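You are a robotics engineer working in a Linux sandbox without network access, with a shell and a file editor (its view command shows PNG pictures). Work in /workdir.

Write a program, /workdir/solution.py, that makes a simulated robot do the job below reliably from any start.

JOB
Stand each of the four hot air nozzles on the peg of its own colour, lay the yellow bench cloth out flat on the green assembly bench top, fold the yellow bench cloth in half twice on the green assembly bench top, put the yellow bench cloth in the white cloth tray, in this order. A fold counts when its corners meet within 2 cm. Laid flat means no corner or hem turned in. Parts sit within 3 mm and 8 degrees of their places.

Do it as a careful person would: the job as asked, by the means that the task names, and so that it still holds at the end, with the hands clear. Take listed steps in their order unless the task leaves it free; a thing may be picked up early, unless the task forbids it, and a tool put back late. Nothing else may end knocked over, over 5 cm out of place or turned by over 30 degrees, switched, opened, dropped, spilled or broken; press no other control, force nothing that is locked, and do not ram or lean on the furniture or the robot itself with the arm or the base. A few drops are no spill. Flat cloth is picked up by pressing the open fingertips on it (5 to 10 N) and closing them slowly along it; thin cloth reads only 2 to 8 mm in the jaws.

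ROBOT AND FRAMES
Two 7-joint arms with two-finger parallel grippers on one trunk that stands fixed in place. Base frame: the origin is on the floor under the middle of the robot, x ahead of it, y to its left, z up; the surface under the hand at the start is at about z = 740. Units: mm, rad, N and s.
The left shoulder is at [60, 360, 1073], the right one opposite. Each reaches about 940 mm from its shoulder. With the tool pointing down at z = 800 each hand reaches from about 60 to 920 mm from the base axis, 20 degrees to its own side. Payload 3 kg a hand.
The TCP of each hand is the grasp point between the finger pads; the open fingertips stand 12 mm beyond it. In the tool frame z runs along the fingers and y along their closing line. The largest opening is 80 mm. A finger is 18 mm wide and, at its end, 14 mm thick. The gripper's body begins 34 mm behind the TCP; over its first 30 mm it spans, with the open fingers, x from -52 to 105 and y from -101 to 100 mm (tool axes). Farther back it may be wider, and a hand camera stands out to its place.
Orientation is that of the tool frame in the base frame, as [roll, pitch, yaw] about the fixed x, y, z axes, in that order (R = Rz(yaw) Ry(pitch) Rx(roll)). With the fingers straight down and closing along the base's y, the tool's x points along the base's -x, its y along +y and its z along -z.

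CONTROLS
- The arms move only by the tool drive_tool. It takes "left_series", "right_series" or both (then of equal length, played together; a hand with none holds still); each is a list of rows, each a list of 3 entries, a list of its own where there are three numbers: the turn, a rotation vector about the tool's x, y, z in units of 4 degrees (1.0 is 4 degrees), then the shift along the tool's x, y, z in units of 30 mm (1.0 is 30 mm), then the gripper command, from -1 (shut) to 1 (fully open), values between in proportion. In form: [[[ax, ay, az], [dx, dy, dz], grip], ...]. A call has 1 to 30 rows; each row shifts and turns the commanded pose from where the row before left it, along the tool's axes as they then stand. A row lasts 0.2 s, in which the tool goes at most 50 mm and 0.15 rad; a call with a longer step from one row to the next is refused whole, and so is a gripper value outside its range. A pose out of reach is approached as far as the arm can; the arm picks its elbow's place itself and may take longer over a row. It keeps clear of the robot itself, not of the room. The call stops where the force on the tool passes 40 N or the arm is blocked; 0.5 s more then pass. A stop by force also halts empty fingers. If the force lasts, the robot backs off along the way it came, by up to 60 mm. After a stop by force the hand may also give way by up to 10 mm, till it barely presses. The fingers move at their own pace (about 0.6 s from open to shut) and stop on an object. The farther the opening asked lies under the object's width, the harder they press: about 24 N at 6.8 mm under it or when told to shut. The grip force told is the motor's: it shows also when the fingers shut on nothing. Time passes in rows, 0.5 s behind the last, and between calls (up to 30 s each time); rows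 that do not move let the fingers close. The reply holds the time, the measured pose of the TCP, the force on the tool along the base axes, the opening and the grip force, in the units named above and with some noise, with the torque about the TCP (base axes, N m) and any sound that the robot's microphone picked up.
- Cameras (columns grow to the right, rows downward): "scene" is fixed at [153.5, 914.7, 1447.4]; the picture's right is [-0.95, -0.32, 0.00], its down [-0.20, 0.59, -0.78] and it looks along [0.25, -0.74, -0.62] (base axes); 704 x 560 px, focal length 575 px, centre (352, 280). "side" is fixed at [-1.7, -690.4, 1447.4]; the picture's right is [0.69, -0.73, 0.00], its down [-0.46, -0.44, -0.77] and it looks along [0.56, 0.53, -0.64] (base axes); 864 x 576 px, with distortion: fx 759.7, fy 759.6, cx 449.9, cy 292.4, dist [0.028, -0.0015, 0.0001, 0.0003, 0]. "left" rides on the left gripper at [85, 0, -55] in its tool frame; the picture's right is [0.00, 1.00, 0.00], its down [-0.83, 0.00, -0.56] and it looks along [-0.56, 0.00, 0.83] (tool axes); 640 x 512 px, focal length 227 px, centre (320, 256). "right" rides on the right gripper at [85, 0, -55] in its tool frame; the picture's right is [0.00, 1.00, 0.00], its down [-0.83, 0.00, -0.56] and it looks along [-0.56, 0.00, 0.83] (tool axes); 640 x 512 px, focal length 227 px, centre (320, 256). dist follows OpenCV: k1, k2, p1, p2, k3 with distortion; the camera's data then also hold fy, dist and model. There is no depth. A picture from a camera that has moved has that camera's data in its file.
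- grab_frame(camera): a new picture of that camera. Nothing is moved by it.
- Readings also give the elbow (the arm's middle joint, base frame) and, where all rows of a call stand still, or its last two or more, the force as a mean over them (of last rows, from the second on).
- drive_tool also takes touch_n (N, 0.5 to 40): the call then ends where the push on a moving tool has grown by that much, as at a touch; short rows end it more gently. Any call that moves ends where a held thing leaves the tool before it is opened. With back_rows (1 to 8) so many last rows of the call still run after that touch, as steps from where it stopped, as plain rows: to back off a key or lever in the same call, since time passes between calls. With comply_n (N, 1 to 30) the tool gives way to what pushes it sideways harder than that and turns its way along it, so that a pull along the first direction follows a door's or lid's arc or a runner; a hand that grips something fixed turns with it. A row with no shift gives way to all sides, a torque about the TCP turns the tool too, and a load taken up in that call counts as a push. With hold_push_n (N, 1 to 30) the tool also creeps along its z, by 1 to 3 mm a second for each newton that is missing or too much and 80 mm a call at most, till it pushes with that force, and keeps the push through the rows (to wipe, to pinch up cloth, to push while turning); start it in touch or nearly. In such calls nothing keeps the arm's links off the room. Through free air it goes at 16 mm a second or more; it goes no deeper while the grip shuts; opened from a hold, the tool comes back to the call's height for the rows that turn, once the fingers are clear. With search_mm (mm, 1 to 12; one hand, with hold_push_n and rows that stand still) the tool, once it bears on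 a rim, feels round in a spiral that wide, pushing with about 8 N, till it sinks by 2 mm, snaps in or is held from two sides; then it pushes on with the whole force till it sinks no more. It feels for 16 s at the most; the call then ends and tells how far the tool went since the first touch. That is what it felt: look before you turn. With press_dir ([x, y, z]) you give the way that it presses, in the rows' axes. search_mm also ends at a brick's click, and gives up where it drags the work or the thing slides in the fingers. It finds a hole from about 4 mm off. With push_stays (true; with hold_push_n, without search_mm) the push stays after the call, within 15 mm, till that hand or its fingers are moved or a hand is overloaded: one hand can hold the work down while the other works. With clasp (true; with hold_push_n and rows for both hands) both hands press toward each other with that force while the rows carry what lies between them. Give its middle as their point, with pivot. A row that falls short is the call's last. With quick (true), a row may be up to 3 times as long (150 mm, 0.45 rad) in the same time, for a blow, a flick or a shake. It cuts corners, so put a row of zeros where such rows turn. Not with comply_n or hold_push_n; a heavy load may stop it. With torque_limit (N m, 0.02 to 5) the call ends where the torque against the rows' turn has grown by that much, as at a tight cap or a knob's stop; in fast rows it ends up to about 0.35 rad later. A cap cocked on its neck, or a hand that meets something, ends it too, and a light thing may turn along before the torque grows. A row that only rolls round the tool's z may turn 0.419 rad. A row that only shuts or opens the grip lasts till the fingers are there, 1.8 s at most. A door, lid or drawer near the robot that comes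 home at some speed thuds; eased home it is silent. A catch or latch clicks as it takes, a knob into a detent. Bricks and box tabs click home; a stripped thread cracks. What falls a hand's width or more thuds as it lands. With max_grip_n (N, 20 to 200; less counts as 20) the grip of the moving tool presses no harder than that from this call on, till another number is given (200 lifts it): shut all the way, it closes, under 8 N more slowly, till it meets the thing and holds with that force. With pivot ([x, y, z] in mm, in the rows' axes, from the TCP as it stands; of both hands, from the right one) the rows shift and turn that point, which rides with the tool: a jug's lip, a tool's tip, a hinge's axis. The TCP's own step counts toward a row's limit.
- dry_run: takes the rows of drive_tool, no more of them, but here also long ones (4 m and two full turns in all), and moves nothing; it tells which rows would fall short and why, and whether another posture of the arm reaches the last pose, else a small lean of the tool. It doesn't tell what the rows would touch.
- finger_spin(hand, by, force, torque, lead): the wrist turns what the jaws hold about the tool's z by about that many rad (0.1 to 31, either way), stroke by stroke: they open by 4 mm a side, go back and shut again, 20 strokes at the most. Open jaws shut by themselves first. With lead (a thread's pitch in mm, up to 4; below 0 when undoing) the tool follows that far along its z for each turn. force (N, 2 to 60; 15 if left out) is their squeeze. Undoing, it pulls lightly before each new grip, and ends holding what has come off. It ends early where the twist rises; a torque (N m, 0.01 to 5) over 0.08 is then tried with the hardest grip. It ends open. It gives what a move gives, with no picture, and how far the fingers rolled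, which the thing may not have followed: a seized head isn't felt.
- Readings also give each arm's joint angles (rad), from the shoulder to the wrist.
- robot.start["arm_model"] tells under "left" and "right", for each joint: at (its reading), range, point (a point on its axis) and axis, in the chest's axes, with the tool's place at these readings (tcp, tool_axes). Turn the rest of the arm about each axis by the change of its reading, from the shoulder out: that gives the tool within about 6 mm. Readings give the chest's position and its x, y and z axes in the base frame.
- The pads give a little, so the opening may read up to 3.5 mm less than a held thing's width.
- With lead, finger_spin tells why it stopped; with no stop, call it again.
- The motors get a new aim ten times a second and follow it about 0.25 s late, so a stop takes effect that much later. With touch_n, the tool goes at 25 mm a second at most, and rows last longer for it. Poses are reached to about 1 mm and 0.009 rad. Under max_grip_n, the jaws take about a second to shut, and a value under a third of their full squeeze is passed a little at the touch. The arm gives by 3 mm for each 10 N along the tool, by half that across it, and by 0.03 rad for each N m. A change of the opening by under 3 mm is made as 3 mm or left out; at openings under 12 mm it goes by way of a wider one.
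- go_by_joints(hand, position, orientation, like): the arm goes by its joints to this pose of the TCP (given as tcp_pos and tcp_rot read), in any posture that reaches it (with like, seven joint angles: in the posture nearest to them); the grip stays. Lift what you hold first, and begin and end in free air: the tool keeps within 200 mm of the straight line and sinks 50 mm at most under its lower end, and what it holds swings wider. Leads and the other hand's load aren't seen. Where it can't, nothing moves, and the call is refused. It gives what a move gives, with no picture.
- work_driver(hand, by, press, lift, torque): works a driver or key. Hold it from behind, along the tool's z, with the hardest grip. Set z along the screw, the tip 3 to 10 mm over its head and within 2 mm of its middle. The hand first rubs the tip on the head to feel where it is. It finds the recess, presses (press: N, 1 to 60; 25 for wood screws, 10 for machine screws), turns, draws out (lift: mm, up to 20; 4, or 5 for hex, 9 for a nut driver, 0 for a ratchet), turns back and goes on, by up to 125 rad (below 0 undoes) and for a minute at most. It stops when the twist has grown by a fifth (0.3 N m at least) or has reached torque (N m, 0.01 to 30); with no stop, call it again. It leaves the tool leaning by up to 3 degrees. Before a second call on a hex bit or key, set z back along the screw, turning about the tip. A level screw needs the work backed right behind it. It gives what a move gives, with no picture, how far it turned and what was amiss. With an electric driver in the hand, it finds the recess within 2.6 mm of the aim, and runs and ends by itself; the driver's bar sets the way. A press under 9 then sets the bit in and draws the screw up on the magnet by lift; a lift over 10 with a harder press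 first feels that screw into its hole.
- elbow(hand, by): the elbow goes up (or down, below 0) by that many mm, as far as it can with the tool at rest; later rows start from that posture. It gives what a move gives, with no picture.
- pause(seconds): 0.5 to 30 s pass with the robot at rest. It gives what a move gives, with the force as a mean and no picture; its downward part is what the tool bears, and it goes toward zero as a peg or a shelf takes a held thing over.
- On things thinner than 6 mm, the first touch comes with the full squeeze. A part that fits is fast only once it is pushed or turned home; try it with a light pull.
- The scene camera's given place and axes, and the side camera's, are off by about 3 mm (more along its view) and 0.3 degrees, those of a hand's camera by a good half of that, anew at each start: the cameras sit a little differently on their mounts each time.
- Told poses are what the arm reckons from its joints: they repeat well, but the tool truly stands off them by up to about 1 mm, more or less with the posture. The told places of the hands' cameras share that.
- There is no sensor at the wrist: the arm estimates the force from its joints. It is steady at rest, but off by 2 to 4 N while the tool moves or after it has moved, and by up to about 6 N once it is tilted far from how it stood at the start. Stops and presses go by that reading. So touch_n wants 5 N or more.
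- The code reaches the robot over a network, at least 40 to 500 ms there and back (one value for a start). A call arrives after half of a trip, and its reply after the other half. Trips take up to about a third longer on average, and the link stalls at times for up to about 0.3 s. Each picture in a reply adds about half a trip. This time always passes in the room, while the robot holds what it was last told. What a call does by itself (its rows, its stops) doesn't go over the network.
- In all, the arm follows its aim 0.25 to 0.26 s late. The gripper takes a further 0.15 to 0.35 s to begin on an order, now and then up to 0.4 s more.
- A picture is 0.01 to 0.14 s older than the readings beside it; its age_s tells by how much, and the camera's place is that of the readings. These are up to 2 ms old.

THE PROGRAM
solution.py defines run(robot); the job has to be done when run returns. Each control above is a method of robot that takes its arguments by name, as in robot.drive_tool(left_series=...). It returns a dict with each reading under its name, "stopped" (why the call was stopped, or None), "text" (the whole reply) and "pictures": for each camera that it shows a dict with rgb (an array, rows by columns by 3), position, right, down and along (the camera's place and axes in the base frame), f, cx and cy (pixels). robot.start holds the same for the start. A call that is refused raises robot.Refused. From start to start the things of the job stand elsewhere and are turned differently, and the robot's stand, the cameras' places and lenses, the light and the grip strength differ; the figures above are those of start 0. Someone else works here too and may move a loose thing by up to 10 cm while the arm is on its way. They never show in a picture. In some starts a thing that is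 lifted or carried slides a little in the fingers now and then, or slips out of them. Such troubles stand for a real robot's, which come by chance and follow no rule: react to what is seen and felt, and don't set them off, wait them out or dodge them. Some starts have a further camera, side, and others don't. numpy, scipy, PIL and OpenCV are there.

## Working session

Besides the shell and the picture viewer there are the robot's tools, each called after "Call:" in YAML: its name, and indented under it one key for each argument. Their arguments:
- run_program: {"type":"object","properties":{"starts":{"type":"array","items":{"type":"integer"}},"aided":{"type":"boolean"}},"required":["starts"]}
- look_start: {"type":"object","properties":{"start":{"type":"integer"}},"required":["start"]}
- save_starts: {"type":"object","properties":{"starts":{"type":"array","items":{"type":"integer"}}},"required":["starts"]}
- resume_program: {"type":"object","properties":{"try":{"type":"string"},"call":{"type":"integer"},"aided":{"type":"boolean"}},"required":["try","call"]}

Start 0 reads:
t: 0.0
left_tcp_pos: [606.3, 211.2, 995.4]
left_tcp_rot: [3.141, 0.0, -3.14]
left_force: [0.0, 0.0, 0.0]
left_torque: [0.0, 0.0, 0.0]
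left_opening: 79.9
left_grip_force: 0.0
left_joint angles: [0.19, 0.138, 0.079, 2.098, -0.014, 0.906, 0.276]
left_elbow: [181.0, 330.2, 1374.8]
right_tcp_pos: [570.0, -272.1, 1051.8]
right_tcp_rot: [-3.141, 0.002, -3.14]
right_force: [0.0, 0.0, 0.0]
right_torque: [0.0, 0.0, 0.0]
right_opening: 79.9
right_grip_force: 0.0
right_joint angles: [0.086, -0.07, 0.084, 2.204, 0.007, 1.005, 0.164]
right_elbow: [118.9, -347.9, 1394.2]
chest position: [0.0, 0.1, 1072.8]
chest axes: [[1.0, 0.0004, 0.0], [-0.0004, 1.0, 0.0], [0.0, 0.0, 1.0]]
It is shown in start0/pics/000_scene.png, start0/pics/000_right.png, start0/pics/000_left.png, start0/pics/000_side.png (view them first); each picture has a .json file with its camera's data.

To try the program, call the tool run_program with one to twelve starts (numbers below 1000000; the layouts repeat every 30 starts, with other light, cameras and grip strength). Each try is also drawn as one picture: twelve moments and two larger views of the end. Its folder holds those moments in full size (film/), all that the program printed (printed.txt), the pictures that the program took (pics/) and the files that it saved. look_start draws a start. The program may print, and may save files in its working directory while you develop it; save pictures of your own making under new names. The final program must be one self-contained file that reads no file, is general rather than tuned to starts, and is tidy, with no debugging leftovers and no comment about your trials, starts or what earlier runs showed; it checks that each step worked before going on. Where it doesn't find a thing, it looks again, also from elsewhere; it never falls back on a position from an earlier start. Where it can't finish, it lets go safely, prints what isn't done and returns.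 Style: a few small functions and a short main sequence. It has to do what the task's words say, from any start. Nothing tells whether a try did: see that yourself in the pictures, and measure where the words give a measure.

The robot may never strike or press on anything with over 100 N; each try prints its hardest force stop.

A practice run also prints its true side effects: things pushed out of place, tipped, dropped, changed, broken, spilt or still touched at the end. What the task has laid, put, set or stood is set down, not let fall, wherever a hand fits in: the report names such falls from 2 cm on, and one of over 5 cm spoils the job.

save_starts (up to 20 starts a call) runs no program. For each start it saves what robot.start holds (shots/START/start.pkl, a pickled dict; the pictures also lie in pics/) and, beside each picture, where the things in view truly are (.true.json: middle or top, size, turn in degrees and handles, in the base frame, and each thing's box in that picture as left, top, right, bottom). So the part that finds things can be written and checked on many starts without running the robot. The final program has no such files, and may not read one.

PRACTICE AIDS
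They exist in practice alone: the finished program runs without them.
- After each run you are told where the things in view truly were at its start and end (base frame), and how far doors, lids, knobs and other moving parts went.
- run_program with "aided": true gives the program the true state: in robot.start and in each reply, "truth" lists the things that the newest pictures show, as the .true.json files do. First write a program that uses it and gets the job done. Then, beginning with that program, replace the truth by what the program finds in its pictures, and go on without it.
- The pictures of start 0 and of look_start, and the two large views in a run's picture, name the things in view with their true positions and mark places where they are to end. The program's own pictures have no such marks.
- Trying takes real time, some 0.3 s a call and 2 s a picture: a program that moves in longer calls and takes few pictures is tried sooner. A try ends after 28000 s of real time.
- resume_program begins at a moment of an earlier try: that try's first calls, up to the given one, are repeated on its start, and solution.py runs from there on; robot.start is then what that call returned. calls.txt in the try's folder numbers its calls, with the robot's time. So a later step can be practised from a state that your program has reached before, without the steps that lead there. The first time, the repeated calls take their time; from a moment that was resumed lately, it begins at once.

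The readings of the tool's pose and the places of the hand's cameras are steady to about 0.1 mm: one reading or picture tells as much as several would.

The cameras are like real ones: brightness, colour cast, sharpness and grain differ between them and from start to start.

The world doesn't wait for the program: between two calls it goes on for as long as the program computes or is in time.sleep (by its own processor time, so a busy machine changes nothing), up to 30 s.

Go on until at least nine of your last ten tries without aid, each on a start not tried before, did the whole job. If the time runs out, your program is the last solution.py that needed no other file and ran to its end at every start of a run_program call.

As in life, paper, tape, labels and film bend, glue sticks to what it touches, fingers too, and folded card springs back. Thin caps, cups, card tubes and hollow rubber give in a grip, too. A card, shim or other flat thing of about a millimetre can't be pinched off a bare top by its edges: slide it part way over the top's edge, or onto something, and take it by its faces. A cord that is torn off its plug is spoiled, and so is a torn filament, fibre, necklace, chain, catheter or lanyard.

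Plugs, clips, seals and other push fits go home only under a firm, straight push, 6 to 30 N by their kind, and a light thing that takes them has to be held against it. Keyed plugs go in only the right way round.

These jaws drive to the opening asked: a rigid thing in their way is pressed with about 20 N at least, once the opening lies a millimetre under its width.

```bash
cd /workdir && ls -laR . | head -50 && cat start0/pics/*.json && nproc && free -g && python3 -V && pip list 2>/dev/null
```

```text
.:
total 16
drwxr-xr-x  4 agent agent 4096 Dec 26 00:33 .
drwxr-xr-x 22 root  root  4096 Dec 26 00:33 ..
drwxr-xr-x  2 agent agent 4096 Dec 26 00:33 pics
drwxr-xr-x  3 agent agent 4096 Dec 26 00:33 start0

./pics:
total 8
drwxr-xr-x 2 agent agent 4096 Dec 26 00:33 .
drwxr-xr-x 4 agent agent 4096 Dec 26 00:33 ..

./start0:
total 12
drwxr-xr-x 3 agent agent 4096 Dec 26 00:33 .
drwxr-xr-x 4 agent agent 4096 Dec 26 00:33 ..
drwxr-xr-x 2 agent agent 4096 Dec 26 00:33 pics

./start0/pics:
total 1964
drwxr-xr-x 2 agent agent   4096 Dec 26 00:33 .
drwxr-xr-x 3 agent agent   4096 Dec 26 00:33 ..
-rw-r--r-- 1 agent agent    193 Jan  1  1970 000_left.json
-rw-r--r-- 1 agent agent 462689 Jan  1  1970 000_left.png
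-rw-r--r-- 1 agent agent    193 Jan  1  1970 000_right.json
-rw-r--r-- 1 agent agent 446568 Jan  1  1970 000_right.png
-rw-r--r-- 1 agent agent    196 Jan  1  1970 000_scene.json
-rw-r--r-- 1 agent agent 484994 Jan  1  1970 000_scene.png
-rw-r--r-- 1 agent agent    272 Jan  1  1970 000_side.json
-rw-r--r-- 1 agent agent 585122 Jan  1  1970 000_side.png
{"position": [521.6, 211.6, 1050.4], "right": [-0.0002, 1.0, 0.0014], "down": [0.8274, -0.0005, 0.5616], "along": [0.5616, 0.0013, -0.8274], "f": 227.3, "cx": 320.0, "cy": 256.0, "age_s": 0.11}{"position": [485.0, -271.8, 1106.8], "right": [-0.001, 1.0, 0.0018], "down": [0.8264, -0.0001, 0.5632], "along": [0.5631, 0.002, -0.8264], "f": 227.3, "cx": 320.0, "cy": 256.0, "age_s": 0.088}{"position": [153.5, 914.7, 1447.4], "right": [-0.9464, -0.3229, 0.0], "down": [-0.2006, 0.5881, -0.7835], "along": [0.253, -0.7416, -0.6214], "f": 574.7, "cx": 352.0, "cy": 280.0, "age_s": 0.114}{"position": [-1.7, -690.4, 1447.4], "right": [0.6857, -0.7279, 0.0], "down": [-0.4624, -0.4356, -0.7723], "along": [0.5621, 0.5295, -0.6353], "f": 759.7, "cx": 449.9, "cy": 292.4, "fy": 759.6, "dist": [0.028, -0.0015, 0.0001, 0.0003, 0], "model": "radial", "age_s": 0.11}2
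               total        used        free      shared  buff/cache   available
Mem:               3           0           3           0           0           3
Swap:              0           0           0
Python 3.13.15
```

View /workdir/start0/pics/000_scene.png

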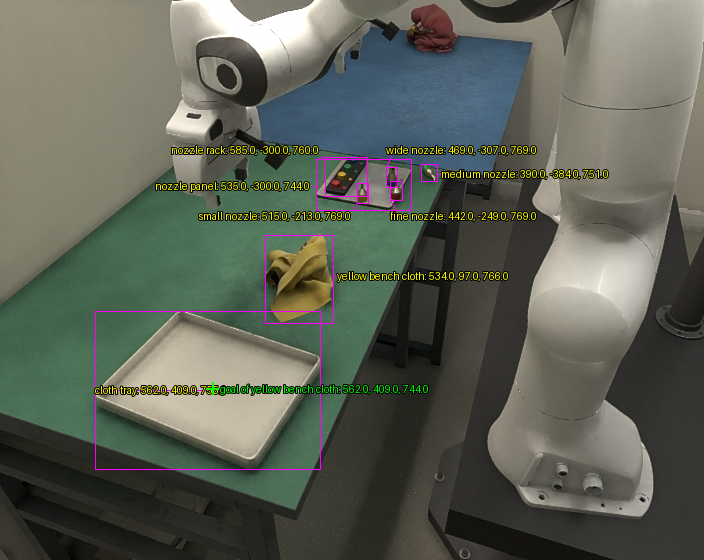

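View /workdir/start0/pics/000_right.png

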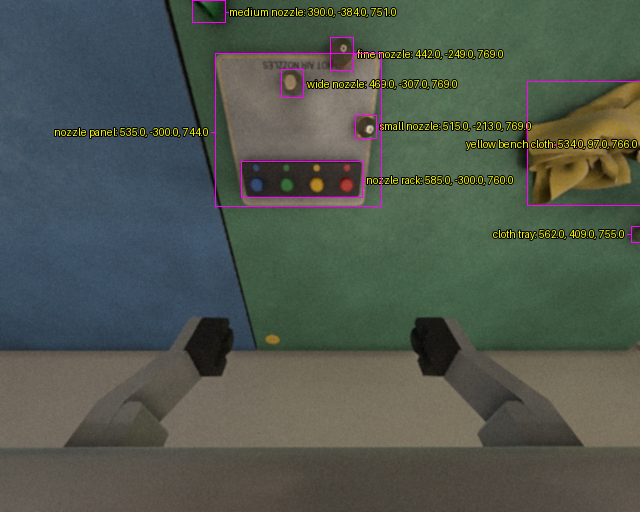

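View /workdir/start0/pics/000_left.png

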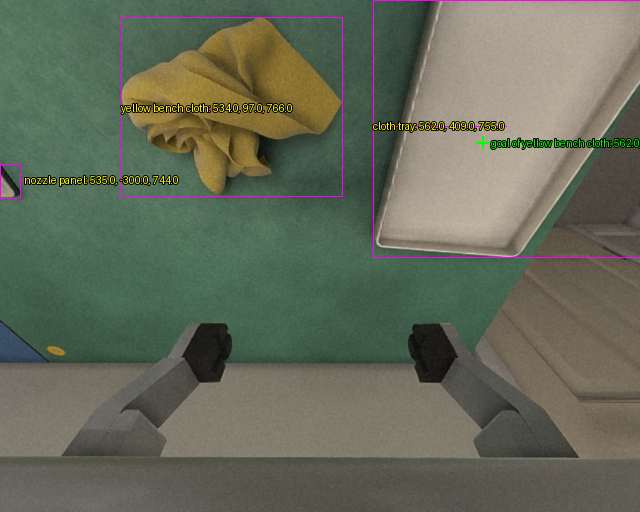

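View /workdir/start0/pics/000_side.png

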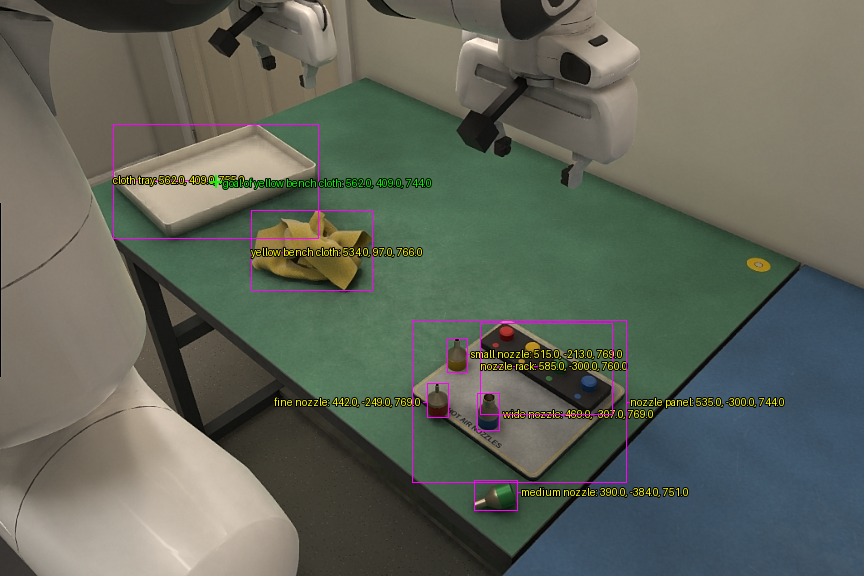

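Call:
save_starts:
  starts: [0,1,2,3,4,5,6,7,8,9,10,11,12,13,14,15,16,17,18,19]

```text
shots/0: start.pkl, pics/000_scene.true.json, pics/000_right.true.json, pics/000_left.true.json, pics/000_side.true.json
shots/1: start.pkl, pics/000_scene.true.json, pics/000_right.true.json, pics/000_left.true.json, pics/000_side.true.json
shots/2: start.pkl, pics/000_scene.true.json, pics/000_right.true.json, pics/000_left.true.json, pics/000_side.true.json
shots/3: start.pkl, pics/000_scene.true.json, pics/000_right.true.json, pics/000_left.true.json, pics/000_side.true.json
shots/4: start.pkl, pics/000_scene.true.json, pics/000_right.true.json, pics/000_left.true.json, pics/000_side.true.json
shots/5: start.pkl, pics/000_scene.true.json, pics/000_right.true.json, pics/000_left.true.json, pics/000_side.true.json
shots/6: start.pkl, pics/000_scene.true.json, pics/000_right.true.json, pics/000_left.true.json, pics/000_side.true.json
shots/7: start.pkl, pics/000_scene.true.json, pics/000_right.true.json, pics/000_left.true.json, pics/000_side.true.json
shots/8: start.pkl, pics/000_scene.true.json, pics/000_right.true.json, pics/000_left.true.json, pics/000_side.true.json
shots/9: start.pkl, pics/000_scene.true.json, pics/000_right.true.json, pics/000_left.true.json, pics/000_side.true.json
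shots/10: start.pkl, pics/000_scene.true.json, pics/000_right.true.json, pics/000_left.true.json, pics/000_side.true.json
shots/11: start.pkl, pics/000_scene.true.json, pics/000_right.true.json, pics/000_left.true.json, pics/000_side.true.json
shots/12: start.pkl, pics/000_scene.true.json, pics/000_right.true.json, pics/000_left.true.json, pics/000_side.true.json
shots/13: start.pkl, pics/000_scene.true.json, pics/000_right.true.json, pics/000_left.true.json, pics/000_side.true.json
shots/14: start.pkl, pics/000_scene.true.json, pics/000_right.true.json, pics/000_left.true.json, pics/000_side.true.json
shots/15: start.pkl, pics/000_scene.true.json, pics/000_right.true.json, pics/000_left.true.json, pics/000_side.true.json
shots/16: start.pkl, pics/000_scene.true.json, pics/000_right.true.json, pics/000_left.true.json, pics/000_side.true.json
shots/17: start.pkl, pics/000_scene.true.json, pics/000_right.true.json, pics/000_left.true.json, pics/000_side.true.json
shots/18: start.pkl, pics/000_scene.true.json, pics/000_right.true.json, pics/000_left.true.json, pics/000_side.true.json
shots/19: start.pkl, pics/000_scene.true.json, pics/000_right.true.json, pics/000_left.true.json, pics/000_side.true.json
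```

```bash
cd /workdir && python3 -c "
import numpy, scipy, PIL, cv2
print(numpy.__version__, scipy.__version__, PIL.__version__, cv2.__version__)
"; python3 -c "import matplotlib" ; python3 -c "import mujoco"; python3 -c "import sklearn"; python3 -c "import torch"; which gcc g++ cc; df -h /workdir
```

```text
2.3.5 1.16.1 12.3.0 4.12.0
Filesystem      Size  Used Avail Use% Mounted on
/dev/vda        252G  1.5G   80G   2% /Traceback (most recent call last):
  File "<string>", line 1, in <module>
    import matplotlib
ModuleNotFoundError: No module named 'matplotlib'
Traceback (most recent call last):
  File "<string>", line 1, in <module>
    import sklearn
ModuleNotFoundError: No module named 'sklearn'
Traceback (most recent call last):
  File "<string>", line 1, in <module>
    import torch
ModuleNotFoundError: No module named 'torch'
which: no gcc in (/usr/local/sbin:/usr/local/bin:/usr/sbin:/usr/bin:/sbin:/bin)
which: no g++ in (/usr/local/sbin:/usr/local/bin:/usr/sbin:/usr/bin:/sbin:/bin)
which: no cc in (/usr/local/sbin:/usr/local/bin:/usr/sbin:/usr/bin:/sbin:/bin)
```

Call:
save_starts:
  starts: [20,21,22,23,24,25,26,27,28,29]

```text
shots/20: start.pkl, pics/000_scene.true.json, pics/000_right.true.json, pics/000_left.true.json, pics/000_side.true.json
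shots/21: start.pkl, pics/000_scene.true.json, pics/000_right.true.json, pics/000_left.true.json, pics/000_side.true.json
shots/22: start.pkl, pics/000_scene.true.json, pics/000_right.true.json, pics/000_left.true.json, pics/000_side.true.json
shots/23: start.pkl, pics/000_scene.true.json, pics/000_right.true.json, pics/000_left.true.json, pics/000_side.true.json
shots/24: start.pkl, pics/000_scene.true.json, pics/000_right.true.json, pics/000_left.true.json, pics/000_side.true.json
shots/25: start.pkl, pics/000_scene.true.json, pics/000_right.true.json, pics/000_left.true.json, pics/000_side.true.json
shots/26: start.pkl, pics/000_scene.true.json, pics/000_right.true.json, pics/000_left.true.json, pics/000_side.true.json
shots/27: start.pkl, pics/000_scene.true.json, pics/000_right.true.json, pics/000_left.true.json, pics/000_side.true.json
shots/28: start.pkl, pics/000_scene.true.json, pics/000_right.true.json, pics/000_left.true.json, pics/000_side.true.json
shots/29: start.pkl, pics/000_scene.true.json, pics/000_right.true.json, pics/000_left.true.json, pics/000_side.true.json
```

```bash
cd /workdir && ls shots/0 shots/0/pics && cat shots/0/pics/000_side.true.json; echo; python3 -c "
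import pickle
s=pickle.load(open('shots/0/start.pkl','rb'))
for k,v in s.items():
    if k=='pictures':
        for c,p in v.items(): print(c,{a:(b if a!='rgb' else b.shape) for a,b in p.items()})
    else: print(k,v)
"
```

```text
shots/0:
pics
start.pkl

shots/0/pics:
000_left.json
000_left.png
000_left.true.json
000_right.json
000_right.png
000_right.true.json
000_scene.json
000_scene.png
000_scene.true.json
000_side.json
000_side.png
000_side.true.json
{"time_s": 0.0, "things": [{"name": "fine nozzle", "centre": [442.0, -249.0, 769.0], "size": [26.0, 26.0, 43.0], "yaw": 41.0, "tilt": 0, "foot_top_z": [748.0, 791.0], "box": [427, 383, 448, 417]}, {"name": "small nozzle", "centre": [515.0, -213.0, 769.0], "size": [26.0, 26.0, 43.0], "yaw": 78.0, "tilt": 0, "foot_top_z": [748.0, 791.0], "box": [447, 338, 467, 372]}, {"name": "medium nozzle", "centre": [390.0, -384.0, 751.0], "size": [26.0, 26.0, 43.0], "yaw": -123.0, "tilt": 108, "foot_top_z": [731.0, 772.0], "box": [474, 480, 517, 510]}, {"name": "wide nozzle", "centre": [469.0, -307.0, 769.0], "size": [26.0, 26.0, 43.0], "yaw": -85.0, "tilt": 0, "foot_top_z": [748.0, 791.0], "box": [477, 393, 499, 430]}, {"name": "yellow bench cloth", "centre": [534.0, 97.0, 766.0], "corners": [[459.0, 161.0, 750.0], [516.0, 14.0, 745.0], [627.0, 75.0, 750.0], [523.0, 235.0, 741.0]], "top_z": 817.0, "own_corners": [[578.0, 140.0, 741.0], [627.0, 75.0, 750.0], [516.0, 14.0, 745.0], [523.0, 235.0, 741.0]], "lies_open": 0.17, "box": [251, 210, 372, 290]}, {"name": "green assembly bench top", "top": [700.0, 60.0, 740.0], "size": [980.0, 670.0], "yaw": -90.0}, {"name": "white cloth tray", "top": [562.0, 409.0, 744.0], "size": [206.0, 276.0], "yaw": 85.0}, {"name": "nozzle rack", "centre": [585.0, -300.0, 760.0], "size": [176.0, 52.0, 24.0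], "yaw": -90.0, "tilt": 0, "foot_top_z": [748.0, 772.0], "box": [480, 323, 612, 414]}, {"name": "nozzle panel", "centre": [535.0, -300.0, 744.0], "size": [200.0, 190.0, 8.0], "yaw": -90.0, "tilt": 0, "foot_top_z": [740.0, 748.0], "box": [412, 320, 626, 482]}, {"name": "cloth tray", "centre": [562.0, 409.0, 755.0], "size": [215.0, 285.0, 30.0], "yaw": -95.0, "tilt": 0, "foot_top_z": [740.0, 770.0], "box": [113, 124, 318, 238]}]}
stopped None
text t: 0.0
left_tcp_pos: [606.3, 211.2, 995.4]
left_tcp_rot: [3.141, 0.0, -3.14]
left_force: [0.0, 0.0, 0.0]
left_torque: [0.0, 0.0, 0.0]
left_opening: 79.9
left_grip_force: 0.0
left_joint angles: [0.19, 0.138, 0.079, 2.098, -0.014, 0.906, 0.276]
left_elbow: [181.0, 330.2, 1374.8]
right_tcp_pos: [570.0, -272.1, 1051.8]
right_tcp_rot: [-3.141, 0.002, -3.14]
right_force: [0.0, 0.0, 0.0]
right_torque: [0.0, 0.0, 0.0]
right_opening: 79.9
right_grip_force: 0.0
right_joint angles: [0.086, -0.07, 0.084, 2.204, 0.007, 1.005, 0.164]
right_elbow: [118.9, -347.9, 1394.2]
chest position: [0.0, 0.1, 1072.8]
chest axes: [[1.0, 0.0004, 0.0], [-0.0004, 1.0, 0.0], [0.0, 0.0, 1.0]]
t 0.0
left_tcp_pos [606.3, 211.2, 995.4]
left_tcp_rot [3.141, 0.0, -3.14]
left_force [0.0, 0.0, 0.0]
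left_torque [0.0, 0.0, 0.0]
left_opening 79.9
left_grip_force 0.0
left_joint angles [0.19, 0.138, 0.079, 2.098, -0.014, 0.906, 0.276]
left_elbow [181.0, 330.2, 1374.8]
right_tcp_pos [570.0, -272.1, 1051.8]
right_tcp_rot [-3.141, 0.002, -3.14]
right_force [0.0, 0.0, 0.0]
right_torque [0.0, 0.0, 0.0]
right_opening 79.9
right_grip_force 0.0
right_joint angles [0.086, -0.07, 0.084, 2.204, 0.007, 1.005, 0.164]
right_elbow [118.9, -347.9, 1394.2]
chest position [0.0, 0.1, 1072.8]
chest axes [[1.0, 0.0004, 0.0], [-0.0004, 1.0, 0.0], [0.0, 0.0, 1.0]]
scene {'position': array([ 153.5,  914.7, 1447.4]), 'right': array([-0.9464, -0.3229,  0.    ]), 'down': array([-0.2006,  0.5881, -0.7835]), 'along': array([ 0.253 , -0.7416, -0.6214]), 'f': 574.7, 'cx': 352.0, 'cy': 280.0, 'age_s': 0.114, 'rgb': (560, 704, 3)}
right {'position': array([ 485. , -271.8, 1106.8]), 'right': array([-0.001 ,  1.    ,  0.0018]), 'down': array([ 8.264e-01, -1.000e-04,  5.632e-01]), 'along': array([ 0.5631,  0.002 , -0.8264]), 'f': 227.3, 'cx': 320.0, 'cy': 256.0, 'age_s': 0.088, 'rgb': (512, 640, 3)}
left {'position': array([ 521.6,  211.6, 1050.4]), 'right': array([-2.0e-04,  1.0e+00,  1.4e-03]), 'down': array([ 8.274e-01, -5.000e-04,  5.616e-01]), 'along': array([ 0.5616,  0.0013, -0.8274]), 'f': 227.3, 'cx': 320.0, 'cy': 256.0, 'age_s': 0.11, 'rgb': (512, 640, 3)}
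side {'position': array([  -1.7, -690.4, 1447.4]), 'right': array([ 0.6857, -0.7279,  0.    ]), 'down': array([-0.4624, -0.4356, -0.7723]), 'along': array([ 0.5621,  0.5295, -0.6353]), 'f': 759.7, 'cx': 449.9, 'cy': 292.4, 'fy': 759.6, 'dist': array([ 0.028 , -0.0015,  0.0001,  0.0003,  0.    ]), 'model': 'radial', 'age_s': 0.11, 'rgb': (576, 864, 3)}
arm_model {'left': {'at': [0.18989, 0.1384, 0.07837, 2.09823, -0.01361, 0.90495, 0.27663], 'range': [[-2.86234, 2.86234], [-1.72788, 1.72788], [-2.86234, 2.86234], [0.10472, 3.03687], [-2.86234, 2.86234], [-0.57596, 3.12414], [-3.64774, 2.07694]], 'point': [[60.0, 360.0, 0.0], [60.0, 360.0, 0.0], [102.8, 351.8, 313.0], [181.6, 330.0, 301.6], [521.5, 234.9, 129.4], [521.5, 234.9, 129.4], [606.2, 210.9, 22.4]], 'axis': [[0.0, 0.0, -1.0], [0.1888, 0.982, 0.0], [-0.1355, 0.0261, -0.9904], [0.2644, 0.9644, -0.0108], [-0.7568, 0.2144, 0.6175], [0.2725, 0.9622, -0.0001], [-0.0002, 0.0002, 1.0]], 'slides': [False, False, False, False, False, False, False], 'tcp': [606.3, 210.9, -77.6], 'tool_axes': [[-1.0, -0.0006, -0.0002], [-0.0006, 1.0, -0.0002], [0.0002, -0.0002, -1.0]]}, 'right': {'at': [0.08552, -0.06981, 0.08325, 2.20365, 0.00681, 1.00601, 0.16389], 'range': [[-2.86234, 2.86234], [-1.72788, 1.72788], [-2.86234, 2.86234], [0.10472, 3.03687], [-2.86234, 2.86234], [-0.57596, 3.12414], [-3.64774, 2.07694]], 'point': [[60.0, -360.0, 0.0], [60.0, -360.0, 0.0], [38.0, -361.9, 315.2], [119.2, -348.0, 321.0], [482.8, -286.9, 185.7], [482.8, -286.9, 185.7], [569.7, -272.4, 78.8]], 'axis': [[0.0, 0.0, 1.0], [-0.0855, 0.9963, 0.0], [-0.0695, -0.006, 0.9976], [-0.1679, 0.9858, -0.0058], [0.834, 0.1389, -0.534], [-0.1643, 0.9864, -0.0001], [0.0015, 0.0002, -1.0]], 'slides': [False, False, False, False, False, False, False], 'tcp': [569.9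, -272.4, -21.2], 'tool_axes': [[-1.0, -0.0012, -0.0015], [-0.0012, 1.0, 0.0002], [0.0015, 0.0002, -1.0]]}}
```

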